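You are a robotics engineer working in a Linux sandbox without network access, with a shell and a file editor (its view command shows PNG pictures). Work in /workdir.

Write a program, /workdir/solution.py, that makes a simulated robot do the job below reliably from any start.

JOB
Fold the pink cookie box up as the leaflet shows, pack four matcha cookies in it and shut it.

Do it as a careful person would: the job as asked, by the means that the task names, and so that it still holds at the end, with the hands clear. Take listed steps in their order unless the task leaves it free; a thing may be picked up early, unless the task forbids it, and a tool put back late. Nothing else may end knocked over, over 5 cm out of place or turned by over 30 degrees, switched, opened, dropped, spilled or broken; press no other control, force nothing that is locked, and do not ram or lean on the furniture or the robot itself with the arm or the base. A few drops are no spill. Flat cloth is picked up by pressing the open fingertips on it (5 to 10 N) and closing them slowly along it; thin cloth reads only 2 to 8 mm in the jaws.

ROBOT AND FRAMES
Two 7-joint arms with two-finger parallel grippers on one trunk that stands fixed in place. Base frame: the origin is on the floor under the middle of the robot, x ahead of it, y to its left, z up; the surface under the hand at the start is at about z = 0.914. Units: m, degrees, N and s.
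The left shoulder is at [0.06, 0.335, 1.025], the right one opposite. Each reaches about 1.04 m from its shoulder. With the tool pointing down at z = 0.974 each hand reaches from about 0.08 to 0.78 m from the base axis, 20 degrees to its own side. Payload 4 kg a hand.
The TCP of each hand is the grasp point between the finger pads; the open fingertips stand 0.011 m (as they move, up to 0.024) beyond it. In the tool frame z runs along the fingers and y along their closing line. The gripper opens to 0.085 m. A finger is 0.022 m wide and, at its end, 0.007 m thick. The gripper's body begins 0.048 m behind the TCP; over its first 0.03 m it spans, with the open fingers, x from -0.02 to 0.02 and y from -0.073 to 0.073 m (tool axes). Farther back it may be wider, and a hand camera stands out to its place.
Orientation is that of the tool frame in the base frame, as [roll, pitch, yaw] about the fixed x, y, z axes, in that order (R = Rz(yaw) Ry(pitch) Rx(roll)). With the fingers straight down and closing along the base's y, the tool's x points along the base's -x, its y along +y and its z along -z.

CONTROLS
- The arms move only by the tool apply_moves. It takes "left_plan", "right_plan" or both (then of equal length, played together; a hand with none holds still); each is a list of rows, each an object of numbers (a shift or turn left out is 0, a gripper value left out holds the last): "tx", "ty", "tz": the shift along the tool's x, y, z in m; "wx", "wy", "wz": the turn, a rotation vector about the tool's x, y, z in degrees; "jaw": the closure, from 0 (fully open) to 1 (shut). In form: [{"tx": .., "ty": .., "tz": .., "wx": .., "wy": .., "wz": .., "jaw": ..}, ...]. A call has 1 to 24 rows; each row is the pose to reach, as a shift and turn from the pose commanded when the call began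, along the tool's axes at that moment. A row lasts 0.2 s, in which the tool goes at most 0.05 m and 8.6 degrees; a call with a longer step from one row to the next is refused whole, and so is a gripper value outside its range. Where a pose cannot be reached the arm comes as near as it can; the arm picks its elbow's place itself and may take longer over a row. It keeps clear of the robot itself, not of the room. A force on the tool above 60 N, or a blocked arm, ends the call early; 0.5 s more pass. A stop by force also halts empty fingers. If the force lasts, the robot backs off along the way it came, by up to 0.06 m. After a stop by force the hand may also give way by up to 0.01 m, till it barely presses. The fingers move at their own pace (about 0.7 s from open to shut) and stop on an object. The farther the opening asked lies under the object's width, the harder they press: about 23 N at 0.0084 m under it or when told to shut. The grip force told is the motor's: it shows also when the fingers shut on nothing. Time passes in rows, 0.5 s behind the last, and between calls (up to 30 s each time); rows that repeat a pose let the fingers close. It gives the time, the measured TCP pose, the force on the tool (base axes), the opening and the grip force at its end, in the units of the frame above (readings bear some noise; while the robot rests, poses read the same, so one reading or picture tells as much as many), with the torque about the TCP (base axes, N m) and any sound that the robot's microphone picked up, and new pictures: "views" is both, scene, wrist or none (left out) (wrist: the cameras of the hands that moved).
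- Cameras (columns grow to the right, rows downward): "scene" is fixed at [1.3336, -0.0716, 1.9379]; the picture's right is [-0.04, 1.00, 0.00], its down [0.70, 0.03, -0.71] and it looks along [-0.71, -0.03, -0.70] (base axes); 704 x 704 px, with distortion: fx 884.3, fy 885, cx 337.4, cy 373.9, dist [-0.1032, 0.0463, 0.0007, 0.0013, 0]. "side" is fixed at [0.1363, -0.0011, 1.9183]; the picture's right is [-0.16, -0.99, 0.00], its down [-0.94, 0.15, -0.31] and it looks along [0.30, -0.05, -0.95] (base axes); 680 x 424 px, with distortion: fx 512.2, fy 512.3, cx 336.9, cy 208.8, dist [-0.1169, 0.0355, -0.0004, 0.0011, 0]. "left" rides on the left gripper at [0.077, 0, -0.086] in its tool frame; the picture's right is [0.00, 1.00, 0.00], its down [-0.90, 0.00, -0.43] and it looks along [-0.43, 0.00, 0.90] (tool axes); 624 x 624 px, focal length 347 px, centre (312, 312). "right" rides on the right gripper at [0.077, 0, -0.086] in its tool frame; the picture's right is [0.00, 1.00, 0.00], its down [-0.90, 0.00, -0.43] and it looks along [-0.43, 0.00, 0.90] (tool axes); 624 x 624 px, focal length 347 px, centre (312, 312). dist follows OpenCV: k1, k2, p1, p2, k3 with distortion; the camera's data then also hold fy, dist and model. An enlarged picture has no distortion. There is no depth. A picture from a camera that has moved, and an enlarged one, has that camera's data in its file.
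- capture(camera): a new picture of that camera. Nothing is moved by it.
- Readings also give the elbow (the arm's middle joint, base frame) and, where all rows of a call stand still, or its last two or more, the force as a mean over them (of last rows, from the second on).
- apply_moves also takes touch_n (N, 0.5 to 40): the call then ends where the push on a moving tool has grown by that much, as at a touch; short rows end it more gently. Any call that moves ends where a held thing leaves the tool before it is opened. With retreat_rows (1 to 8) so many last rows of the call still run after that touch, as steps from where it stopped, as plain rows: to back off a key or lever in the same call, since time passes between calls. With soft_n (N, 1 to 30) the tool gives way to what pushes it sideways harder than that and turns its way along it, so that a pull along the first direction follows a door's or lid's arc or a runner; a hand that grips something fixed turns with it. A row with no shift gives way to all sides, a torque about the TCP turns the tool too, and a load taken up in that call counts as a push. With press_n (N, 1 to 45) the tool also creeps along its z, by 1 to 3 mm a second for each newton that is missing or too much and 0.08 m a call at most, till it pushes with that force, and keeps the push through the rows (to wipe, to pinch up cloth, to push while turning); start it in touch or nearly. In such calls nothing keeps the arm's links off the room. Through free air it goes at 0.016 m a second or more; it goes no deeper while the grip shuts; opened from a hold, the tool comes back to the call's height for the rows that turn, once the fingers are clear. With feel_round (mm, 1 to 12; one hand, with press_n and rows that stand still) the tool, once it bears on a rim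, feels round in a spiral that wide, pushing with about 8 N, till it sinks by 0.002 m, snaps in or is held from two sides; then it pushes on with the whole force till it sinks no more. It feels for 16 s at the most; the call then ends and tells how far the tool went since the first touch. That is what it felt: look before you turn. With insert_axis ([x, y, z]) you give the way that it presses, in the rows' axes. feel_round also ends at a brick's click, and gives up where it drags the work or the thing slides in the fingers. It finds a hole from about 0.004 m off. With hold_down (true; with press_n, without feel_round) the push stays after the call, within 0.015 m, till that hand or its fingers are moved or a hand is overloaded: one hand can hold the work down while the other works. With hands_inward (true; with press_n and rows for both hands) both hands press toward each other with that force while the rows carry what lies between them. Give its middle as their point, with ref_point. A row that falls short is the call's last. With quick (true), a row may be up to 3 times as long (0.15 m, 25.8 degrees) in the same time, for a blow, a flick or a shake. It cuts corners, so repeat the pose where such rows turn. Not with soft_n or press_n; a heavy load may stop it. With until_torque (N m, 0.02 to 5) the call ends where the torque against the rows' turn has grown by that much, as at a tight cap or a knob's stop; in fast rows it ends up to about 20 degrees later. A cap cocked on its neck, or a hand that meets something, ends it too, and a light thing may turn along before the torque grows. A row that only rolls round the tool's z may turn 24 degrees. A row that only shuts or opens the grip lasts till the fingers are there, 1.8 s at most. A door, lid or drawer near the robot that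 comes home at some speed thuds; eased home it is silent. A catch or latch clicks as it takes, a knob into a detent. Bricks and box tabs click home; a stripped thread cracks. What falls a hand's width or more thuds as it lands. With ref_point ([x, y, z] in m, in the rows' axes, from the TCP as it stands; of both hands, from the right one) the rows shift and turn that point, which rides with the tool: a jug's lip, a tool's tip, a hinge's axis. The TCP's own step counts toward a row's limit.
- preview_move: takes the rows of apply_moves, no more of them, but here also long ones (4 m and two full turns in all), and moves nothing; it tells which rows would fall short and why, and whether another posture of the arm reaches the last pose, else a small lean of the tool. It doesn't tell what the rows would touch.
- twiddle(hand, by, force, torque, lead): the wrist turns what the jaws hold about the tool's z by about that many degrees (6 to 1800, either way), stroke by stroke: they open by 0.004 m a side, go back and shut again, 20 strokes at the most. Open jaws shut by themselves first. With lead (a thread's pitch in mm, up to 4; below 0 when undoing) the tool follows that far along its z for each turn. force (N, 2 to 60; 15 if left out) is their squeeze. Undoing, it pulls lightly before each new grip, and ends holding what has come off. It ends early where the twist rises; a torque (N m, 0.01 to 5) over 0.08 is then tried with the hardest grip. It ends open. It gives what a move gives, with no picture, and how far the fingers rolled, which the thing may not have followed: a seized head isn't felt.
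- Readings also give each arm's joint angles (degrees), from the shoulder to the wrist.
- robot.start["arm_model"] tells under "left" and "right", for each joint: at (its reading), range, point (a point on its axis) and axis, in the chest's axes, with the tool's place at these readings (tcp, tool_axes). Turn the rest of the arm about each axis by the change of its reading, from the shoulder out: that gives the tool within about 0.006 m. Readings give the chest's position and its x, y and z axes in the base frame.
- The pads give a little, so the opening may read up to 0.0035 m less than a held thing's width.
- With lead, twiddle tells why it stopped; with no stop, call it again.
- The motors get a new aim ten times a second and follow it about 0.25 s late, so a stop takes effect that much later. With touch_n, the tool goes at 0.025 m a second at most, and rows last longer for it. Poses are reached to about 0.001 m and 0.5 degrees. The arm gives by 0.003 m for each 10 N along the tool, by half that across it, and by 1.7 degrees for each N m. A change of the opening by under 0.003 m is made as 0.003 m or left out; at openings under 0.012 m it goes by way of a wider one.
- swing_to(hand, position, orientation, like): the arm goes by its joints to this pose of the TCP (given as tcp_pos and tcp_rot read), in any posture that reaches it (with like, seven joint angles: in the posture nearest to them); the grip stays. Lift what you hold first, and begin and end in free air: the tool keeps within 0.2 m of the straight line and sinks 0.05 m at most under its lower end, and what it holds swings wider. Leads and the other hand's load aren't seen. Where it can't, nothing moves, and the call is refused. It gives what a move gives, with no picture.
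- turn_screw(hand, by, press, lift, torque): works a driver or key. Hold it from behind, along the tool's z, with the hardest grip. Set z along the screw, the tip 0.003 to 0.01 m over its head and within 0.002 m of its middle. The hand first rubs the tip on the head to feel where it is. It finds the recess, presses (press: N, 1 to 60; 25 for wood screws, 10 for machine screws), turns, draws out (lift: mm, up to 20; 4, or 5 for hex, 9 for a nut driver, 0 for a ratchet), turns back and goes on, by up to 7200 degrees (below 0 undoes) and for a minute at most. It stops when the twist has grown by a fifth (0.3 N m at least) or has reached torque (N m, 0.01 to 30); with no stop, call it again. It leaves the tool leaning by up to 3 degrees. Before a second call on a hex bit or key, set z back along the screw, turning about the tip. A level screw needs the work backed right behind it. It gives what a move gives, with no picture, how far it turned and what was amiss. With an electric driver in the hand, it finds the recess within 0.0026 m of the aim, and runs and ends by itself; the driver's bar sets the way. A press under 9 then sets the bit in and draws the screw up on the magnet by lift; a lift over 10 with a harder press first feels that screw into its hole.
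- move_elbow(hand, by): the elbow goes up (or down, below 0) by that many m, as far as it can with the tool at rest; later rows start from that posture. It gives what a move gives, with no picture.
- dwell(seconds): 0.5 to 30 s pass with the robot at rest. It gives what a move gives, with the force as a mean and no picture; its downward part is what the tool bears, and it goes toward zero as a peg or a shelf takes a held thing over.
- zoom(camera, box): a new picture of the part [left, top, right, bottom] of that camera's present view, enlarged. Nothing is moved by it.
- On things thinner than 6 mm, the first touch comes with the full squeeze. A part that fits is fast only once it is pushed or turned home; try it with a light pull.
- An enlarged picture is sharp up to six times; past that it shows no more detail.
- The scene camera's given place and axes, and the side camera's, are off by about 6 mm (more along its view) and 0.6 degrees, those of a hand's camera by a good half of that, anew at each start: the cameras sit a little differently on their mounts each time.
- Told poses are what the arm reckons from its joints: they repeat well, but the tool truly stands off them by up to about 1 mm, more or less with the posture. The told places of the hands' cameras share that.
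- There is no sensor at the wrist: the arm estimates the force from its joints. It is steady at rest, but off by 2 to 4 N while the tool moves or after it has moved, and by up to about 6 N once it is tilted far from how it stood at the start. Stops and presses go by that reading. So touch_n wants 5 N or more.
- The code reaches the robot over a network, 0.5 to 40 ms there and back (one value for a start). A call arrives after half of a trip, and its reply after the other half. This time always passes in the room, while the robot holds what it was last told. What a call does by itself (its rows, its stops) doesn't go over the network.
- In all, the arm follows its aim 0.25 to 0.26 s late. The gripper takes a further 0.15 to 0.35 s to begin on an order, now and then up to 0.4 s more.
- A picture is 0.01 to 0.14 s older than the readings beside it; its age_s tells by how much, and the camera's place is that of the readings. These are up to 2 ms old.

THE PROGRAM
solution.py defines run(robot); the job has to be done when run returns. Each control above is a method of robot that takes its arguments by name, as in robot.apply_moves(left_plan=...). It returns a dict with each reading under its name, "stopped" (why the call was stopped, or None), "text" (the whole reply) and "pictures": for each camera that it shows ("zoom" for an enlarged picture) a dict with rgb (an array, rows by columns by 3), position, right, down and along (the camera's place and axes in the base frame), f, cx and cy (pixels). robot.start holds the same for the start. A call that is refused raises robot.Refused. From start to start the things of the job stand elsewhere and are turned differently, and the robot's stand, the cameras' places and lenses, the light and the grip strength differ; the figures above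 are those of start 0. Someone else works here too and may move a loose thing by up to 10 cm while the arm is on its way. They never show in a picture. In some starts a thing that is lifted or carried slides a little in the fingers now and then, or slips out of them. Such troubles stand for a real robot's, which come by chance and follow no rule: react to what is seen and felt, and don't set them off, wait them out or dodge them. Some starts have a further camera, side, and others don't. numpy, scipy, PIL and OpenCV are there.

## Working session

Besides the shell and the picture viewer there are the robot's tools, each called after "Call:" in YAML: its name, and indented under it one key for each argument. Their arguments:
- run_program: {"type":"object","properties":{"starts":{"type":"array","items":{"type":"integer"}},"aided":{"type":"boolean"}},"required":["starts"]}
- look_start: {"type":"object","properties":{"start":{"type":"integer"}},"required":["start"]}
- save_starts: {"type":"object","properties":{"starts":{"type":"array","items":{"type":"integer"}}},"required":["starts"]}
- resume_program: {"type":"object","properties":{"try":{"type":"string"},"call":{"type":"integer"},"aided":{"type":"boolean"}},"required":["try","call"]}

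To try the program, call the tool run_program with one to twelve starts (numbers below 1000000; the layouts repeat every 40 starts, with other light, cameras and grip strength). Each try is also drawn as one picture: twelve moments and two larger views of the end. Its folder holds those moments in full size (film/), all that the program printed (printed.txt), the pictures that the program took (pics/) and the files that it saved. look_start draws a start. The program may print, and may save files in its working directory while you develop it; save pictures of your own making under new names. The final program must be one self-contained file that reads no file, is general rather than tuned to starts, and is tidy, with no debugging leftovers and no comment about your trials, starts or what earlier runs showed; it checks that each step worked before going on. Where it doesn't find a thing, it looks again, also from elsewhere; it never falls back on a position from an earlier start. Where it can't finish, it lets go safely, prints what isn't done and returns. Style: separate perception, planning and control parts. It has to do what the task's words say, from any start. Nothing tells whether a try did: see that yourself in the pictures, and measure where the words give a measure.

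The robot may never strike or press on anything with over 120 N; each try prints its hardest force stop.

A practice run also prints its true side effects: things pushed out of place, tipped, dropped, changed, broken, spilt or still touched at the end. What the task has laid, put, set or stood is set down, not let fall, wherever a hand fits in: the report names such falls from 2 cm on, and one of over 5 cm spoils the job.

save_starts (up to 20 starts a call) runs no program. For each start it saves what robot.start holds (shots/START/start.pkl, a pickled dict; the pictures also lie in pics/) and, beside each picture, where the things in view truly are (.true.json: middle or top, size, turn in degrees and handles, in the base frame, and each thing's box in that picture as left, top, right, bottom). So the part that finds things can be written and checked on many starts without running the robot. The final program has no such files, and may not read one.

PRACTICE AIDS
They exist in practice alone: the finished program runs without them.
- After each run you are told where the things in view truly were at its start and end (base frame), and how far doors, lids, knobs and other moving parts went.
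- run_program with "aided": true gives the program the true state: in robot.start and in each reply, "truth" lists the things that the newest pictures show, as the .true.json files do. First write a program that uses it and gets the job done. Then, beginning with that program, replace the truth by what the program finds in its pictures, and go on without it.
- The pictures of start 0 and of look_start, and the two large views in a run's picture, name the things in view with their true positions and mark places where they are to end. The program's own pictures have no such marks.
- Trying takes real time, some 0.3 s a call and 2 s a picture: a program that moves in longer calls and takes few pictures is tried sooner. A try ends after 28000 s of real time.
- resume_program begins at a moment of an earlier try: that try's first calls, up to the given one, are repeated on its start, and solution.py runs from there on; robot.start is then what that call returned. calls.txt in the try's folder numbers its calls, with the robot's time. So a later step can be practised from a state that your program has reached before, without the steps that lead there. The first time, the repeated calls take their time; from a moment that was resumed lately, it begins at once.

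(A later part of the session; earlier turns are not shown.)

```bash
cd /workdir && cat src/c_plan.py
```

```text
# ======================================================================================
# Planning: hand poses and paths in the box frame, and where to put the box
# ======================================================================================

class Way(NamedTuple):
    pose: np.ndarray
    opening: float


def hand_pose(tip, yaw, lean=(0, 0), opening=0.0, contact=(0, 0)):
    """The tool pose that puts a point at the fingertips on `tip`.

    At yaw 0 the jaws close along Y and the camera is at -X. `lean` tilts the wrist toward X
    and Y. `contact` is the point's place in X and Y beside the middle of the fingertips.
    """
    tilt = turn((-lean[1], lean[0], 0))
    rotation = tilt @ turn((0, 0, yaw)) @ FINGERS_DOWN
    return frame(rotation, tip - tilt @ (*contact, 0) - rotation[:, 2] * finger_length(opening))


def backed_off(pose, distance):
    return pose @ shift(z=-distance)


def steps(start, end, size):
    return np.linspace(start, end, int(np.ceil(abs(end - start) / size)) + 1)


def easiest(arm, box, paths):
    """The first of the paths that the arm reaches with a bent elbow, else the last."""
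    for path in paths:
        if all(arm.reaches(box.frame @ pose) for pose in path[::4] + path[-1:]):
            break
    return path


def eased(arm, pose, pivot=None):
    """A pose in the base frame, tilted toward the shoulder as far as the arm needs to reach it."""
    pivot = apply(pose, (0, 0, 20)) if pivot is None else np.asarray(pivot)
    axis = np.cross((0, 0, 1), arm.points[0] - pivot)
    for angle in range(0, 45, 4):
        leaning = turn_about(pivot, axis / np.linalg.norm(axis) * angle) @ pose
        if arm.reaches(leaning):
            return leaning
    return pose


def view_pose(arm, x, y, height, yaw):
    """A pose from which the hand's camera looks past the fingers at a spot on the counter."""
    tip = (x + 45 * cos(yaw), y + 45 * sin(yaw), COUNTER_Z + height)
    return eased(arm, hand_pose(tip, yaw), (x, y, COUNTER_Z))


# Views of the flat blank: a spot beside its middle, a height and a yaw. They differ in yaw and
# height, so that they tell where each camera sits on its hand.
SURVEY = {RIGHT: ((0, -90, 220, -90), (0, -60, 130, -180), (0, -30, 220, -270)),
          LEFT: ((0, 90, 220, 90), (0, 60, 130, 270), (0, 190, 240, 180))}


def parking(hand, box):
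    """Where a hand waits, out of the other's way."""
    if hand == LEFT:
        return hand_pose((330, 430, COUNTER_Z + 150), 150)
    return hand_pose((340, min(-330, box.y - 280) if box else -330, COUNTER_Z + 230), -130)


class EdgeStroke(NamedTuple):
    """The side of the shut fingers picks a flat panel up by its edge and pushes it over."""
    panel: str
    length: float
    along: float            # the place along the crease where it is picked up
    drift: float            # how far the fingers wander along the crease, away from the other hand
    yaw: float
    hand: str = RIGHT
    force: float = 14.0     # on the edge; 0 for a row of panels, which curls and so sets the force itself
    ajar: float = 48.0      # how far it is picked up

    @property
    def outward(self):
        return np.array([*PANELS[self.panel].outward, 0.0])

    def _hinge(self, wander=0.0):
        return np.array([*PANELS[self.panel].hinge, 0.0]) + np.abs(PANELS[self.panel].axis) * (self.along + wander)

    def beside(self, reach, height, wander=0.0):
        """The fingers' side `reach` outside the crease, their tips at `height`."""
        return hand_pose(self._hinge(wander) + self.outward * (reach + PAD_WIDTH / 2) + (0, 0, height), self.yaw)

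    def outside(self, angle):
        """Clear of the panel's edge, and low enough to push it."""
        return self.beside(self.length * cos(angle) + 7, max(4.0, self.length * sin(angle) - 15))

    def lifting(self, angle, rock=0.0, twist=1.0):
        """The fingers at the edge of the rising panel.

        They rock on one corner, so that the other takes the edge up by friction. Twisting then
        hands the edge over to the low corner's side, where it can't slip off.
        """
        along = np.abs(PANELS[self.panel].axis)
        bite = 5.0 if self.force else np.interp(angle, (5, 30), (3.5, 9))
        pose = self.beside(self.length * cos(angle) - bite, self.length * sin(angle) - 1)
        corner = apply(pose, (0, 0, finger_length(0))) - self.outward * PAD_WIDTH / 2 - along * PAD_THICKNESS
        sense = np.cross(self.outward, along)[2]
        return (turn_about(corner, np.cross(along, (0, 0, 1)) * rock)
                @ turn_about(corner, (0, 0, 5 * sense * twist)) @ pose)

    def pushing(self, angle, overlap=11.0):
        overlap += np.interp(angle, (40, 80), (3, 0))
        wander = self.drift * np.clip((angle - 50) / 50, 0, 1)
        bite = np.interp(angle, (15, 30, 60), (3, 6, 2)) - CARD / 2 * sin(angle)
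        if angle < 90:      # the edge bears on the fingers' side; later their tips bear on the face
            return self.beside(self.length * cos(angle) - bite, max(0.0, self.length * sin(angle) - overlap), wander)
        radius = self.length - overlap
        return self.beside(radius * cos(angle) - bite, radius * sin(angle) + CARD / 2 * (1 - cos(angle)), wander)


EDGE_STROKES = {stroke.panel: stroke for stroke in (
    EdgeStroke("near side", WALL, -10, -35, -180), EdgeStroke("far side", WALL, -20, -25, -180),
    EdgeStroke("front wall", WALL + WALL_TOP + INNER_WALL, 0, 0, 270, LEFT, force=0.0, ajar=78.0),
    EdgeStroke("flap", FLAP, 0, 0, -270),
    EdgeStroke("near wing", WING, -243, 0, -180), EdgeStroke("far wing", WING, -243, 0, -180))}


def ear_pose(box, ear, angle, lean, gap=0.0):
    """The shut fingers against the outside of an ear that stands at `angle`."""
    side = PANELS[ear].parent
    sx, sy = PANELS[side].outward[0], PANELS[ear].outward[1]
    pose = box.folded({ear: angle}).panel_frames()[ear]
    up, normal = pose[:3, 0] * sx, pose[:3, 2]
    spot = apply(pose, (sx * HALF_X, sy * (EAR_Y + 42), CARD / 2))
    tip = spot + up * (22 - spot[2] + max(0.0, 0.7 * (spot[2] - CARD / 2))) / up[2]
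    finger = block((-PAD_WIDTH / 2, PAD_WIDTH / 2), (-PAD_THICKNESS, PAD_THICKNESS), (0, -28))
    depth = (finger @ hand_pose(tip, 180, (0, lean))[:3, :3].T @ normal).max() + CARD / 2 + gap
    level = normal * (1, 1, 0)
    return hand_pose(tip - level * depth / (level @ normal), 180, (0, lean))


def on_front_ears(height):
    """The wide open fingers, one over each front ear."""
    return hand_pose((0, EAR_Y, height), 270, opening=MAX_OPENING)


PINCH_OPENING = 35.0
PINCH = hand_pose((-HALF_X - 0.5, 0, 14), -90)       # the fingers astride the near side


def tray_tip(angle):
    """The motion that tips the tray over its back crease."""
    return turn_about((0, -HALF_Y, CARD / 2), (angle, 0, 0))


def tray_push(angle, lean, gap=0.0):
    """The fingertips on the outside of the front wall, where they tip the tray by friction."""
    normal = tray_tip(angle)[:3, 1]
    corners = block((-PAD_WIDTH / 2, PAD_WIDTH / 2), (-PAD_THICKNESS, PAD_THICKNESS), (0,))
    stand_off = (corners @ hand_pose((0, 0, 0), 180, lean)[:3, :3].T @ normal).max()
    bite = np.interp(angle, (0, 90), (7, 4))
    return hand_pose(apply(tray_tip(angle), (0, HALF_Y + CARD / 2 + stand_off - bite + gap, 27)), 180, lean)


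def tray_press(angle):
    """The fingertips on the base of the tipped tray."""
    contact = (0, PAD_WIDTH / 2 * min(1, angle / 10))
    return hand_pose(apply(tray_tip(angle), (0, -25, CARD + 2)), -270, (0, -10), contact=contact)


def astride(inner, outer, opening=None):
    """Jaws that close along Y, with a fingertip on each of two points (y, z)."""
    span = np.subtract(outer, inner)
    opening = opening or np.hypot(*span)
    lean = max(0.0, np.degrees(np.arctan2(-span[1], span[0])))
    return Way(hand_pose((0, *inner), 180, (0, lean), opening, (0, -opening / 2)), opening)


def wall_lift(angle, opening):
    """The back of the inner finger under the front wall and the panels that it carries."""
    radial, normal = np.array([cos(angle), sin(angle)]), np.array([sin(angle), -cos(angle)])
    if angle < 70:
        spot = 107 * radial - 18 * np.array([sin(20), cos(20)])
    else:
        spot = 90 * radial
    y, z = spot + CARD / 2 * normal + (HALF_Y, CARD / 2)
    return hand_pose((0, y, z), 180, (0, 20), opening, (0, -opening / 2 - PAD_THICKNESS))


def wall_roll(angle):
    """The inner finger rolls the inner wall by `angle` from upright; the outer one backs the front wall."""
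    top = min(96.0, max(angle / 2, angle - 14))
    crease = np.array([HALF_Y - WALL_TOP * sin(top), WALL + CARD / 2 + WALL_TOP * cos(top)])
    if angle > 156:         # the tabs drag on the base; the finger slides up the wall, which lifts them
        crease = np.array([75.3, CARD - 52 * cos(angle)])
    radius = np.interp(angle, (100, 150, 160, 180), (33, 41, 41, 33))
    spot = crease + radius * np.array([-sin(angle), cos(angle)]) + CARD / 2 * np.array([cos(angle), sin(angle)])
    if angle < 100:
        return Way(hand_pose((0, *spot), 180, (0, 20), 55, (0, -55 / 2 - PAD_THICKNESS)), 55)
    return astride(spot, (HALF_Y + CARD / 2 + (angle < 175), min(33.0, spot[1])))


def wall_gather(gap):
    """Wide jaws over a front wall that is already curled; the outer finger stands it up."""
    return Way(hand_pose((0, HALF_Y + CARD / 2 + gap, 30), 180, (0, 40), 80, (0, 40)), 80)


def lid_point(back, lid, radius, outside=CARD / 2):
    """(y, z) of a point on the lid's outside, `radius` from its crease."""
    slope = back + lid
    return (np.array([-HALF_Y, CARD / 2]) + WALL * np.array([-cos(back), sin(back)])
            + radius * np.array([-cos(slope), sin(slope)]) - outside * np.array([sin(slope), cos(slope)]))


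def lid_push(back, lid, radius=LID - 16, gap=0.0):
    """The shut fingers behind the lid, which they raise by its end and then push over."""
    if back + lid < 75:
        y, z = lid_point(back, lid, LID) + 16 * np.array([sin(25), -cos(25)])
    else:
        y, z = lid_point(back, lid, radius)
    return hand_pose((0, y - gap, z), -270, (0, -25), contact=(0, PAD_WIDTH / 2))


STOP_OPENING = 70.0


def wall_stop(end, gap=0.0):
    """The open fingers just outside the front (+1) or back (-1) wall, so that the box can't slide."""
    spot = (0, end * (HALF_Y + CARD / 2 + 0.5 + gap), 32)
    return hand_pose(spot, 90, (0, 40 if end > 0 else -25), STOP_OPENING, (0, -end * PAD_WIDTH / 2))


def lid_tuck(lid, flap, radius=20.0, opening=None):
    """One fingertip on the lid and the other on the flap, `radius` under their crease."""
    slope = 90 - lid - flap
    on_flap = (lid_point(90, lid, LID, 0) + radius * np.array([cos(slope), sin(slope)])
               + CARD / 2 * np.array([-sin(slope), cos(slope)]))
    return astride(lid_point(90, lid, LID - 25), on_flap, opening=opening)


class Slot(NamedTuple):
    """A cookie's place. The jaws close along the diagonal, and the wrist leans away from the walls."""
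    x: float
    y: float
    yaw: float
    lean: float             # toward the camera


SLOTS = (Slot(28, -31, 135, -11), Slot(-28, -31, 225, 11), Slot(28, 25, 225, -11), Slot(-28, 25, 135, 5))
# The grip is asked 3 to 4 mm under a cookie's width: nearer to it, the jaws drive on and dent it.
COOKIE_OPENING, COOKIE_GRIP, COOKIE_RELEASE = 66.0, 45.2, 56.0


def cookie_pose(foot, yaw, lean):
    """The fingers round the upper part of a cookie whose underside is centred on `foot`."""
    tip = np.add(foot, (0, 0, 7.5))
    return hand_pose(tip, yaw, (-lean * cos(yaw), -lean * sin(yaw)), 2 * COOKIE_RADIUS)


def distance_to_box(box, points):
    """How far points on the counter lie outside the box as it is seen from above."""
    hulls = [cv2.convexHull(corners[:, :2].astype(np.float32)) for corners in box.panel_corners().values()]
    return np.array([min(-cv2.pointPolygonTest(hull, (float(x), float(y)), True) for hull in hulls)
                     for x, y, *_ in points])


def choose_grasp(arm, cookie, lean, others, box, counter):
    """Yaw and lean of the reachable grasp on a cookie that leaves the most room round the hand."""
    def room(pose):
        parts = [apply(pose, part) for part in hand_blocks(COOKIE_OPENING)]
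        tips, knuckles = np.vstack([part[:4] for part in parts[0:4:2]]), np.vstack(parts[0:4:2])
        whole = np.vstack(parts)
        gaps = [distance_to_box(box, knuckles).min(), counter.room_behind(whole).min()]
        gaps += [np.linalg.norm((tips - other)[:, :2], axis=1).min() - COOKIE_RADIUS for other in others]
        return min(15.0, *gaps)

    options = []
    for more in (0, 8, 16):
        for yaw in range(30, 300, 15):
            pose = cookie_pose(cookie, yaw, lean + more * np.sign(lean))
            if arm.reaches(shift(z=25) @ pose):
                options.append((room(pose) - more / 2 - abs(yaw - 165) / 100, yaw, lean + more * np.sign(lean)))
    if not options:
        raise JobError("a cookie lies out of reach")
    return max(options)[1:]


def at_carrying_height(box, pose):
    """The pose at which a held cookie just clears the others or, near the box, its walls."""
    height = np.interp(distance_to_box(box, [pose[:3, 3]])[0], (50, 80), (WALL + 42, COOKIE_HEIGHT + 36))
    return shift(z=COUNTER_Z + height - pose[2, 3]) @ pose


def turning_place(box, counter, others):
    """A place to the left of the other cookies, where the hand has room to lean far over."""
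    y = max(130, box.y + 200, *[other[1] + 70 for other in others])
    return np.array([max(430, counter.edge + 65), y, COUNTER_Z])


def turning_path(foot):
    """From grip to release: turns a cookie that lies chips down so far that it settles chips up."""
    def turned(angle, height):
        return shift(z=height) @ turn_about(middle, (0, 0, -190)) @ turn_about(middle, (angle, 0, 0)) @ grasp

    middle = foot + (0, 0, COOKIE_HEIGHT / 2)
    grasp = hand_pose(foot + (0, -3, 11), 270, (0, 45), 2 * COOKIE_RADIUS)
    return [grasp, shift(z=26) @ grasp, *[turned(angle, 26) for angle in steps(45, 122, 15)], turned(122, 18.5)]


def between(box, goal, share):
    return box.moved(share * (goal.x - box.x), share * (goal.y - box.y), share * (goal.yaw - box.yaw))


def plan_slide(box, counter, cookies, y, least_y, margin):
    """Places that take the box to where both hands reach all round it, without pushing a cookie.

    It ends at `y` or as near as leaves `margin` to the cookies, and room for the finger that
    picks up the front wall. Where no way is free, the freest is taken.
    """
    def gaps(place):
        return distance_to_box(place, cookies).min(initial=np.inf) - COOKIE_RADIUS

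    def finger_gap(place):
        finger = (place.frame @ EDGE_STROKES["front wall"].outside(0))[:3, 3]
        distances = [np.linalg.norm((cookie - finger)[:2]) for cookie in cookies if place["front wall"] < 20]
        return min(distances, default=np.inf) - COOKIE_RADIUS - 18

    best = None
    x = np.clip(480, counter.edge + 95, counter.edge + 150)
    for end in (replace(box, x=x, y=value, yaw=0.0) for value in steps(y, least_y, 10)):
        for route in ([end], [replace(box, y=min(end.y, box.y)), end]):
            passed = [between(a, b, share) for a, b in zip([box] + route, route) for share in (0.25, 0.5, 0.75, 1)]
            room = min(*map(gaps, passed), gaps(end) - margin, finger_gap(end))
            if room >= 0:
                return route
            if best is None or room > best[0] + 2:
                best = room, route
    return best[1]


def is_near(box, goal):
    return abs(box.yaw) < 5 and -7 < box.x - goal.x < 20 and -18 < box.y - goal.y < 6


def carried(box, local, actual):
    """The box, moved along with a hand that holds it at the pose `local` in its frame."""
    pose = actual @ inverse(local)
    return replace(box, x=pose[0, 3], y=pose[1, 3], yaw=np.degrees(np.arctan2(pose[1, 0], pose[0, 0])))


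def sort_cookies(arm, box, cookies):
    """The free slots, and the cookies that are in none.

    Strays in the box come first, then the farthest: the first slot suits a wrist that leans far.
    """
    def rank(cookie):
        return np.abs(apply(inverse(box.frame), cookie)).max() < HALF_Y, np.linalg.norm(cookie - arm.points[0])

    free, loose = list(SLOTS), []
    for cookie in sorted(cookies, key=rank, reverse=True):
        x, y, _ = apply(inverse(box.frame), cookie)
        taken = [slot for slot in free if np.hypot(x - slot.x, y - slot.y) < 12]
        if taken:
            free.remove(taken[0])
        else:
            loose.append(cookie)
    return free, loose


def is_shut(box):
    return box["front wall"] > 70 and box["back wall"] > 80 and box["back wall"] + box["lid"] > 175
```

```bash
cd /workdir && sed -n 1,300p src/e_job.py
```

```text
# ======================================================================================
# The job
# ======================================================================================

TRIES = 3
OTHER = {LEFT: RIGHT, RIGHT: LEFT}
OUTWARD = {LEFT: 1, RIGHT: -1}
HOLD_FORCE = 35.0
SPRING_BACK = 0.57          # the share of a fold that stays once it has been held for a while
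CARD_READING, COOKIE_READING = 2.8, 48.2                # the jaws' opening when they hold one
ON_BASE = {LEFT: (0, 45, 24), RIGHT: (0, -40, 20)}      # where a hand pins the box, and how it leans
ON_LID = {LEFT: (0, -185, 24), RIGHT: (0, -175, 27)}


class Job:
    """Each step looks at the box, acts, looks again and is repeated if it fell short."""

    def __init__(self, robot):
        self.arms = Arms(robot)
        self.eyes = Eyes(self.arms)
        self.holder = None      # the hand that pins the box,
        self.pin = None         # and where
        self.first_y = None     # where the blank lay; the room's right side is clear from there
        self.grasp = None       # where the last cookie was taken
        self.turns_left = 4     # how often cookies may still be turned over

    @property
    def box(self):
        return self.eyes.box

    def stages(self):
        """Each stage's name, its method and the folds that it changes. A stage skips what is already done."""
        return [("finding the box", self.survey, []),
                ("folding the sides", self.fold_sides, ["near side", "far side"]),
                ("folding the ears", self.fold_ears, EARS),
                ("folding the front wall", self.fold_front_wall, ["front wall"] + DOUBLE_WALL),
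                ("folding the back wall", self.fold_back_wall, ["back wall"]),
                ("folding the flap and wings", self.fold_flap_and_wings, ["flap", "near wing", "far wing"]),
                ("setting the tray level", self.lower_tray, ["back wall"]),
                ("packing the cookies", self.pack_cookies, []),
                ("shutting the lid", self.shut_lid, ["back wall", "lid", "flap"])]

    def attempt(self, stage, panels):
        """Do a stage; after a setback, take the hands away, look afresh and take it up again."""
        for tries_left in range(TRIES - 1, -1, -1):
            try:
                if tries_left < TRIES - 1:
                    self.start_afresh(panels)
                return stage()
            except (JobError, self.arms.robot.Refused):
                if not tries_left:
                    raise

    def start_afresh(self, panels):
        self.clear_hands()
        if self.eyes.counter:
            self.view_from(LEFT, self.box.x, self.box.y, 200, 180)
            self.look(LEFT, {panel: self.box[panel] for panel in panels})
            self.park(LEFT)

    # ---- Getting about and looking

    def go(self, hand, *poses, **options):
        """Go through poses in the box frame."""
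        return self.arms.follow(hand, [self.box.frame @ pose for pose in poses], **options)

    def safe_height(self):
        top = max(corners[:, 2].max() for corners in self.box.panel_corners().values()) if self.box else 0
        return max(top + 55, COUNTER_Z + 125)

    def above(self, hand, pose):
        return self.arms.raised(hand, self.box.frame @ pose, self.safe_height())

    def rise(self, hand):
        self.arms.rise(hand, self.safe_height())

    def park(self, hand):
        self.arms.travel(hand, parking(hand, self.box), self.safe_height(), opening=0)

    def look(self, hand, expected=None):
        """Find where the box is now; `expected` gives the folds that have just been changed."""
        expected = expected or {}
        self.eyes.box = self.box.folded(expected)
        views = self.eyes.views(hand, *self.eyes.fixed)
        if self.eyes.track(views, list(expected)):
            return
        pose = self.arms.aim[hand]
        self.arms.rise(hand, pose[2, 3] + 90)
        views += self.eyes.views(LEFT, RIGHT, *self.eyes.fixed)
        self.arms.follow(hand, [pose])
        if not self.eyes.track(views, list(expected), last_chance=True):
            raise JobError("the box can't be made out")

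    def approach(self, hand, pose, opening=0.0, swivel=None):
        """Hover over a pose in the box frame, and follow the box if it has been moved meanwhile."""
        for _ in range(TRIES + 1):
            goal = self.box.frame @ pose
            self.arms.travel(hand, self.above(hand, pose), self.safe_height(), opening, swivel)
            self.look(hand)
            moved = np.linalg.norm((self.box.frame @ pose - goal)[:2, 3])
            if moved < 15:
                if moved > 2:
                    self.arms.follow(hand, [self.above(hand, pose)])
                return
        raise JobError("the box doesn't stay put")

    def view_from(self, hand, x, y, height, yaw):
        self.arms.travel(hand, view_pose(self.arms.models[hand], x, y, height, yaw), self.safe_height(), opening=0)
        return self.eyes.views(hand, *self.eyes.fixed)

    def survey(self):
        """Find the blank, the cookies and the free part of the counter, and calibrate the cameras."""
        views = self.eyes.views(LEFT, RIGHT, *self.eyes.fixed)
        for hand in (LEFT, RIGHT):
            self.arms.centre_wrist(hand)
            self.park(hand)
        for _ in range(TRIES):
            self.search(views)
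            views = [view for view in views if not view.on_hand] + self.eyes.views(*self.eyes.fixed)
            for hand in (RIGHT, LEFT):
                for x, y, height, yaw in SURVEY[hand]:
                    views += self.view_from(hand, self.box.x + x, self.box.y + y, height, yaw)
                self.park(hand)
            if self.eyes.survey(views):
                self.first_y = self.box.y
                return
            views = self.eyes.views(*self.eyes.fixed)
        raise JobError("the views of the blank don't agree")

    def search(self, views):
        """Find the blank in the views, or else from over the counter."""
        for hand, y, yaw in ((RIGHT, -250, -180), (LEFT, 150, 180), (None, 0, 0)):
            if self.eyes.find_blank(views):
                return
            if hand:
                views = views + self.view_from(hand, 520, y, 240, yaw)
                self.park(hand)
        raise JobError("no flat pink blank is in sight")

    # ---- Holding and shifting the box

    def hold(self, hand, pin):
        """Pin the box to the counter with shut fingers; the wrist leans away from the other hand."""
        if (self.holder, self.pin) == (hand, pin):
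            return
        if self.holder != OTHER[hand]:
            self.let_go()
            self.park(OTHER[hand])
        x, y, lean = pin
        upright = hand_pose((x, y, 9), 180, (0, OUTWARD[hand] * lean))
        pose = inverse(self.box.frame) @ eased(self.arms.models[hand], self.box.frame @ upright)
        self.approach(hand, pose)
        self.go(hand, pose, step=STEADY)
        self.arms.press(hand, (0, 0, -1), HOLD_FORCE, [self.arms.aim[hand]] * 9, hold_down=True)
        if self.arms.tip(hand)[2] > COUNTER_Z + 11:
            raise JobError("the fingers don't come down on the card")
        self.let_go()
        self.holder, self.pin = hand, pin

    def keep_hold(self):
        """Pin the box anew if the hold has given way or the box isn't under it as planned."""
        hand = self.holder
        place = apply(inverse(self.box.frame), self.arms.tip(hand))
        if self.arms.force(hand)[2] < HOLD_FORCE / 2 or np.linalg.norm(place[:2] - self.pin[:2]) > 20:
            self.let_go()
            self.hold(hand, self.pin)

    def let_go(self):
        """Lift the hand that pins the box, slowly at first."""
        hand, self.holder = self.holder, None
        if hand:
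            self.arms.rise(hand, self.arms.aim[hand][2, 3] + 30, SLOW)
            self.rise(hand)
            self.arms.resync(hand)

    def pinch(self):
        """Take the box by its near side."""
        for _ in range(TRIES):
            self.approach(RIGHT, PINCH, PINCH_OPENING)
            self.go(RIGHT, PINCH, step=STEADY)
            self.arms.grip(RIGHT, 0)
            if self.arms.holds(RIGHT, CARD_READING):
                return
            self.unpinch()
        raise JobError("the fingers don't get hold of the side")

    def unpinch(self):
        self.arms.grip(RIGHT, PINCH_OPENING)
        self.arms.follow(RIGHT, [backed_off(self.arms.aim[RIGHT], 55)], step=STEADY)
        self.rise(RIGHT)

    def slide(self, route):
        """Draw the pinched box through the places of a route."""
        for place in route:
            path = [between(self.box, place, share).frame @ PINCH for share in np.linspace(0, 1, 7)[1:]]
            held = self.arms.follow(RIGHT, path, step=STEADY, holding=CARD_READING)
            self.eyes.box = carried(self.box, PINCH, self.arms.aim[RIGHT])
            if not held:
                return

    def put_in_place(self, y, margin):
        """Slide the box to where both hands can work on it, as near to `y` as the cookies allow."""
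        def route():
            return plan_slide(self.box, self.eyes.counter, self.eyes.cookies, y, self.first_y - 50, margin)

        for _ in range(TRIES):
            if is_near(self.box, route()[-1]):
                return
            self.let_go()
            self.park(LEFT)
            self.pinch()
            self.slide(route())
            self.unpinch()
            self.look(RIGHT)

    # ---- Folding

    def pick_up_edge(self, stroke):
        """Press on the cut edge of a flat panel and let friction take it up, so that it stays ajar."""
        self.go(stroke.hand, shift(*stroke.outward * 12) @ stroke.lifting(0), stroke.lifting(0), step=CREEP)
        path = [stroke.lifting(0)] * 3 + [stroke.lifting(rock / 5, rock) for rock in (5, 10, 15, 20)]
        path += [stroke.lifting(4, 20, twist) for twist in (0, -1)]
        path += [stroke.lifting(angle, 20, -1) for angle in np.linspace(7, stroke.ajar, 15)]
        if stroke.force:
            inward = -self.box.frame[:3, :3] @ stroke.outward
            self.arms.press(stroke.hand, inward, stroke.force, [self.box.frame @ pose for pose in path])
        else:
            self.go(stroke.hand, *path, step=STEADY)
            self.arms.wait(4)
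        self.go(stroke.hand, stroke.beside(stroke.length + 8, stroke.length * sin(stroke.ajar)), step=STEADY, pause=1)
        self.arms.resync(stroke.hand)
        return stroke.ajar / 2

    def push_over(self, stroke, push_to, seconds):
        rest = push_to * SPRING_BACK
        self.go(stroke.hand, *[stroke.pushing(a) for a in steps(self.box[stroke.panel] - 4, push_to, 8)], step=8)
        self.arms.wait(seconds)
        self.go(stroke.hand, *[stroke.pushing(a, 8) for a in steps(push_to, rest - 30, 5)[1:]], step=SLOW)
        return rest

    def fold_by_edge(self, panel, pins, push_to, least, seconds):
        """Fold a panel well past its place, so that it springs back to `least` or more."""
        stroke = EDGE_STROKES[panel]
        hand = stroke.hand
        if self.box[panel] >= least:
            return
        self.hold(OTHER[hand], pins[OTHER[hand]])
        self.approach(hand, stroke.outside(self.box[panel]))
        for _ in range(2 * TRIES):
            self.keep_hold()
            angle = self.box[panel]
            self.arms.travel(hand, self.above(hand, stroke.outside(angle)), self.safe_height(), opening=0)
            self.go(hand, stroke.outside(angle), step=2 * STEADY)
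            if angle > 0.8 * least:
                push_to = min(172.0, push_to + (least + 3 - angle) / SPRING_BACK)
            if angle < 14 or not stroke.force:
                expected = {panel: self.pick_up_edge(stroke)}
            else:
                expected = {panel: self.push_over(stroke, push_to, seconds)}
                expected.update({ear: -15 for ear in EARS if PANELS[ear].parent == panel})
            self.rise(hand)
            self.look(hand, expected)
            if self.box[panel] >= least:
                return
        raise JobError(f"the {panel} doesn't stay folded")

    def fold_sides(self):
        self.fold_by_edge("near side", ON_BASE, 151, 78, 15)
        self.put_in_place(max(self.first_y, -100), margin=8)
        self.fold_by_edge("far side", ON_BASE, 156, 78, 15)

    def fold_ear(self, hand, ear, push_to):
        for _ in range(TRIES):
            if self.box[ear] >= 76:
                return
            self.hold(OTHER[hand], ON_BASE[OTHER[hand]])
            angles = steps(self.box[ear] - 6, push_to, 9)
            start, *path = easiest(self.arms.models[hand], self.box, (
                [ear_pose(self.box, ear, angles[0], OUTWARD[hand] * lean, gap=7)]
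                + [ear_pose(self.box, ear, angle, OUTWARD[hand] * lean) for angle in angles]
                for lean in (0, 10, 20, 30)))
            self.approach(hand, start)
            self.go(hand, start, step=2 * STEADY)
            self.go(hand, *path, step=STEADY)
            self.arms.wait(5)
            self.go(hand, *[pose for pose, angle in zip(path, angles) if angle > 62][::-1], step=STEADY)
            self.rise(hand)
            self.look(hand, {ear: push_to * SPRING_BACK})
            push_to = min(168, push_to + 8)
        if self.box[ear] < 76:
            raise JobError(f"the {ear} doesn't stay folded")

    def fold_ears(self):
        for ear in ("far back ear", "near back ear"):
            self.fold_ear(RIGHT, ear, 160)
        for ear in ("far front ear", "near front ear"):
            self.fold_ear(LEFT, ear, 150)

    def level_ears(self):
```

```bash
cd /workdir && sed -n 300,600p src/e_job.py
```

```text
    def level_ears(self):
        """Press the front ears down, which stands the sides upright; else the wall's top rides on them."""
        self.approach(LEFT, on_front_ears(66), MAX_OPENING)
        self.go(LEFT, on_front_ears(66), step=2 * STEADY)
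        self.go(LEFT, on_front_ears(46), step=SLOW)
        self.arms.wait(4)
        self.rise(LEFT)
        self.look(LEFT, {"near side": 88, "far side": 88})

    def roll_front_wall(self):
        """Raise the front wall and roll its top and the inner wall over the ears."""
        if self.box["wall top"] + self.box["inner wall"] < 45:
            angle = self.box["front wall"] - 4
            start = shift(y=20) @ wall_lift(angle, 0)
            self.approach(LEFT, start)
            self.go(LEFT, start, step=2 * STEADY)
            self.go(LEFT, *[wall_lift(a, 0) for a in steps(angle, 88, 6)], step=STEADY)
            ways = [Way(wall_lift(88, opening), opening) for opening in (18, 36, 55)]
            ways += [wall_roll(angle) for angle in (30, 60, 90)]
        else:
            start = wall_gather(WALL * cos(self.box["front wall"]) + 6)
            self.approach(LEFT, start.pose, start.opening)
            self.go(LEFT, start.pose, step=2 * STEADY)
            ways = [wall_gather(0)]
        for way in ways + [wall_roll(angle) for angle in (110, 130, 150, 160, 170, 180)]:
            self.go(LEFT, way.pose, step=5, opening=way.opening, pause=2)
        self.arms.grip(LEFT, 0)
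        self.arms.press(LEFT, (0, 0, -1), 27, [self.arms.aim[LEFT]] * 8)     # draws the tabs into their slots
        self.arms.grip(LEFT, 30)
        self.rise(LEFT)

    def latch_front_wall(self):
        """Press on the wall's top, which sends the tabs home."""
        top = hand_pose((0, HALF_Y - WALL_TOP, 58), 180, (0, 10))
        self.arms.travel(LEFT, self.above(LEFT, top), self.safe_height(), opening=0)
        self.go(LEFT, top, step=2 * STEADY)
        self.arms.press(LEFT, (0, 0, -1), 22, [self.arms.aim[LEFT]] * 8)
        self.rise(LEFT)

    def fold_front_wall(self):
        self.hold(RIGHT, ON_BASE[RIGHT])
        if self.box["front wall"] < 20:
            self.level_ears()
            self.fold_by_edge("front wall", ON_BASE, 0, 20, 0)
        for _ in range(TRIES):
            if self.box["front wall"] < 80:
                self.arms.heard = ""
            self.keep_hold()
            if self.arms.heard.count("click") < 2:
                self.roll_front_wall()
                self.look(LEFT, {"front wall": 90, "wall top": 84, "inner wall": 95})
            if self.box["front wall"] > 80:
                self.latch_front_wall()
                if self.arms.heard.count("click") >= 2:
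                    self.eyes.box = replace(self.box.folded(TRAY), locked=True)
                    return
        raise JobError("the front wall doesn't lock")

    def fold_back_wall(self):
        """Hold the lid flat and tip the tray over the back crease."""
        if self.box["back wall"] < 10:
            self.put_in_place(max(self.first_y + 20, -110), margin=35)
        self.hold(RIGHT, ON_LID[RIGHT])
        self.eyes.box = replace(self.box, tipped=True)
        for _ in range(TRIES):
            angles = steps(max(0, self.box["back wall"] - 3), 89, 3)
            start, *path = easiest(self.arms.models[LEFT], self.box, (
                [tray_push(angles[0], lean, gap=17)] + [tray_push(angle, lean) for angle in angles]
                for lean in ((0, 20), (-10, 25), (-18, 30), (-25, 35))))
            self.approach(LEFT, start)
            self.keep_hold()
            self.go(LEFT, start, step=2 * STEADY)
            self.go(LEFT, path[0], step=CREEP)
            self.go(LEFT, *path[1:], step=STEADY)
            self.arms.wait(8)
            back = [pose for pose, angle in zip(path, angles) if angle > 56][::-1]
            self.go(LEFT, *back, shift(y=30, z=30) @ back[-1], step=STEADY)
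            self.eyes.box = self.box.folded({"back wall": 48})
            self.rise(LEFT)
            self.look(LEFT, {"back wall": 48})
            if self.box["back wall"] > 35:
                return
        raise JobError("the back wall doesn't stay folded")

    def fold_flap_and_wings(self):
        self.let_go()
        self.hold(LEFT, ON_LID[LEFT])
        self.eyes.box = replace(self.box, tipped=True)
        self.fold_by_edge("flap", ON_LID, 106, 48, 5)
        for wing in ("near wing", "far wing"):
            self.fold_by_edge(wing, ON_LID, 168, 88, 5)
        self.let_go()
        self.park(LEFT)

    def lower_tray(self):
        """Press the tipped tray back onto the counter, which lifts the lid again."""
        for _ in range(TRIES):
            start, *path = [tray_press(angle) for angle in steps(self.box["back wall"] + 12, 0, 4)]
            self.approach(RIGHT, start)
            if self.box.tipped:
                self.go(RIGHT, start, step=2 * STEADY)
                self.go(RIGHT, *path, step=CREEP, pause=2)
                self.eyes.box = replace(self.box, tipped=False)
                self.rise(RIGHT)
                self.look(RIGHT, {"back wall": self.box["back wall"]})
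            if not self.box.tipped:
                self.park(RIGHT)
                return
        raise JobError("the tray doesn't stay level")

    # ---- Packing

    def look_for_cookies(self):
        self.eyes.spot_cookies(self.eyes.views(LEFT, *self.eyes.fixed))

    def search_cookies(self):
        """Look over the counter from high up, on both sides of the box."""
        for y in (330, 130, -70):
            self.eyes.spot_cookies(self.view_from(LEFT, self.box.x + 30, self.box.y + y, 240, 90))
            if len(self.eyes.cookies) >= len(SLOTS):
                return

    def close_in(self, cookie, grasp):
        """Come down over a cookie, looking on the way.

        Returns where it is now, or None if it is gone, and whether its chips are up.
        """
        self.arms.travel(LEFT, shift(z=55) @ grasp, self.safe_height(), COOKIE_OPENING)
        seen = cookie
        for height, tolerance in ((55, 15), (28, 6)):
            self.arms.follow(LEFT, [shift(*seen - cookie + (0, 0, height)) @ grasp], step=STEADY)
            views = self.eyes.views(LEFT)
            self.eyes.spot_cookies(views)
            before, seen = seen, min(self.eyes.cookies, key=lambda place: np.linalg.norm(place - cookie), default=None)
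            if seen is None or np.linalg.norm(seen - before) > tolerance:
                return None, False
        return seen, shows_chips(views[0], seen)

    def grip_cookie(self, *path):
        """Go to the last of the poses and grip there. False if no cookie is held."""
        self.grasp = path[-1]
        self.arms.follow(LEFT, list(path), step=STEADY)
        self.arms.grip(LEFT, COOKIE_GRIP)
        if self.arms.holds(LEFT, COOKIE_READING):
            return True
        self.arms.grip(LEFT, COOKIE_RELEASE)
        return False

    def carry_cookie(self, goal):
        """Take the held cookie to over a pose. False if it slips out."""
        poses = [self.arms.aim[LEFT]] + rows_between(LEFT, self.arms.aim[LEFT], goal, 15)
        path = [eased(self.arms.models[LEFT], at_carrying_height(self.box, pose)) for pose in poses]
        return self.arms.follow(LEFT, path, step=20, pause=1, holding=COOKIE_READING)

    def set_cookie_down(self, goal):
        if self.carry_cookie(goal) and self.arms.follow(LEFT, [goal], step=STEADY, holding=COOKIE_READING):
            self.arms.grip(LEFT, COOKIE_RELEASE)

    def place_cookie(self, slot):
        pose = cookie_pose((slot.x, slot.y, CARD + 3), slot.yaw, slot.lean)
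        if self.carry_cookie(self.box.frame @ pose):
            self.look(LEFT)
            self.set_cookie_down(self.box.frame @ pose)

    def turn_cookie_over(self, cookie):
        self.turns_left -= 1
        grasp, *path = turning_path(cookie)
        self.arms.travel(LEFT, shift(z=40) @ grasp, self.safe_height(), COOKIE_OPENING)
        if self.grip_cookie(grasp) and self.arms.follow(LEFT, path, step=STEADY, pause=1, holding=COOKIE_READING):
            self.arms.grip(LEFT, COOKIE_OPENING)
        self.arms.rise(LEFT, COUNTER_Z + 70, STEADY)
        self.arms.travel(LEFT, view_pose(self.arms.models[LEFT], *cookie[:2], 200, 135), self.safe_height())

    def fetch_cookie(self, cookie, slot):
        """Put a cookie in the slot. One that lies chips down is first taken to a free place, and turned over there."""
        others = [other for other in self.eyes.cookies if other is not cookie]
        yaw, lean = choose_grasp(self.arms.models[LEFT], cookie, slot.lean, others, self.box, self.eyes.counter)
        seen, chips_up = self.close_in(cookie, cookie_pose(cookie, yaw, lean))
        if seen is None:
            return
        self.eyes.forget_cookie(seen)
        grasp, place = cookie_pose(seen, yaw, lean), turning_place(self.box, self.eyes.counter, others)
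        if chips_up or not self.turns_left:
            if self.grip_cookie(shift(z=22) @ grasp, grasp):
                self.place_cookie(slot._replace(lean=lean))
        elif abs(seen[0] - place[0]) < 35 and seen[1] > place[1] - 15:
            self.turn_cookie_over(seen)
        elif self.grip_cookie(shift(z=22) @ grasp, grasp):
            self.set_cookie_down(cookie_pose(place + (0, 0, 3), 180, lean))

    def pack_cookies(self):
        for _ in range(5 * len(SLOTS)):
            self.look_for_cookies()
            if len(self.eyes.cookies) < len(SLOTS):
                self.search_cookies()
            free, loose = sort_cookies(self.arms.models[LEFT], self.box, self.eyes.cookies)
            if not free:
                return
            if not loose:
                break
            self.fetch_cookie(loose[0], free[0])
            self.rise(LEFT)
        raise JobError("a cookie is missing from the box")

    # ---- Shutting

    def stop_box(self, hand, end, gap):
        """Set the open fingers against the front or back wall, from `gap` away."""
        self.approach(hand, wall_stop(end, gap), STOP_OPENING)
        self.go(hand, wall_stop(end, gap), step=2 * STEADY)
        self.go(hand, wall_stop(end), step=8)

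    def bend_lid(self):
        """Raise the back wall by the lid and bend the lid over till its wings hook behind the ears."""
        back, lid = self.box["back wall"], self.box["lid"]
        self.stop_box(LEFT, 1, 10)
        self.approach(RIGHT, lid_push(back, lid, gap=35))
        self.go(RIGHT, lid_push(back, lid, gap=35), step=2 * STEADY)
        self.go(RIGHT, *[lid_push(a, lid + 4) for a in steps(back - 2, 90, 5)],
                *[lid_push(90, a, 85) for a in steps(lid + 4, 76, 6)], step=STEADY)
        self.arms.wait(8)
        self.go(RIGHT, lid_push(90, 68, 85), step=CREEP)
        self.go(LEFT, shift(y=35, z=25) @ wall_stop(1), shift(y=60, z=110) @ wall_stop(1))
        self.eyes.box = self.box.folded({"back wall": 84, "lid": 74})

    def take_over_lid(self):
        """The left hand takes over holding the lid down, and the right one goes behind the back wall."""
        ways = [lid_tuck(angle, 62, opening=STOP_OPENING).pose for angle in (56, 63, 69)]
        self.arms.travel(LEFT, self.above(LEFT, ways[0]), self.safe_height(), STOP_OPENING)
        self.look(LEFT, {"back wall": 84, "lid": 74})
        self.go(LEFT, *ways, step=STEADY)
        self.go(RIGHT, lid_push(90, 45, 75), step=STEADY)
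        self.go(RIGHT, shift(z=75) @ wall_stop(-1, 25), wall_stop(-1, 25), step=2 * STEADY, opening=STOP_OPENING)
        self.go(RIGHT, wall_stop(-1), step=SLOW)

    def tuck_lid(self):
        """Bring the lid down with one finger while the other bends the flap in behind the front wall."""
        for way in (lid_tuck(68, 50), lid_tuck(68, 80), lid_tuck(69, 108), lid_tuck(74, 110), lid_tuck(79, 106),
                    lid_tuck(83, 85, 12), lid_tuck(84, 60, 12, 50)):
            self.go(LEFT, way.pose, step=5, opening=way.opening, pause=2)
        self.arms.rise(LEFT, self.arms.aim[LEFT][2, 3] + 30, SLOW)
        self.rise(LEFT)
        self.look(LEFT, {"back wall": 87, "lid": 86, "flap": 90})

    def press_lid(self):
        self.go(LEFT, hand_pose((0, 50, 85), 180, (0, 10)), opening=0, pause=3)
        self.go(LEFT, hand_pose((0, 50, 51.5), 180, (0, 10)), step=SLOW)
        self.arms.wait(8)
        self.arms.rise(LEFT, self.safe_height(), STEADY)

    def shut_lid(self):
        for _ in range(TRIES):
            if is_shut(self.box):
                return
            self.bend_lid()
            self.take_over_lid()
            self.tuck_lid()
            if self.box["lid"] > 78:
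                self.press_lid()
            self.go(RIGHT, wall_stop(-1, 45), step=STEADY)
            self.park(RIGHT)
            self.arms.wait(3)
            self.look(LEFT, {"back wall": 88, "lid": 92})
        if not is_shut(self.box):
            raise JobError("the lid doesn't stay shut")

    # ---- Ending

    def clear_hands(self):
        """Let go of everything and take both hands away."""
        self.let_go()
        if self.arms.holds(RIGHT, CARD_READING):
            self.unpinch()
        if self.grasp is not None and self.arms.holds(LEFT, COOKIE_READING):
            self.set_cookie_down(shift(z=3) @ self.grasp)
        for hand in (LEFT, RIGHT):
            self.rise(hand)
        for hand in (LEFT, RIGHT):
            self.park(hand)


def run(robot):
    job = Job(robot)
    stages = job.stages()
    for number, (_, stage, panels) in enumerate(stages):
        try:
            job.attempt(stage, panels)
        except (JobError, robot.Refused) as error:
            print(f"Stopped: {error}. Not done: {', '.join(name for name, *_ in stages[number:])}.")
            break
    else:
        print("The box is folded, packed with four cookies and shut.")
    try:
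        job.clear_hands()
    except (JobError, robot.Refused) as error:
        print(f"The hands couldn't be taken clear: {error}.")
```

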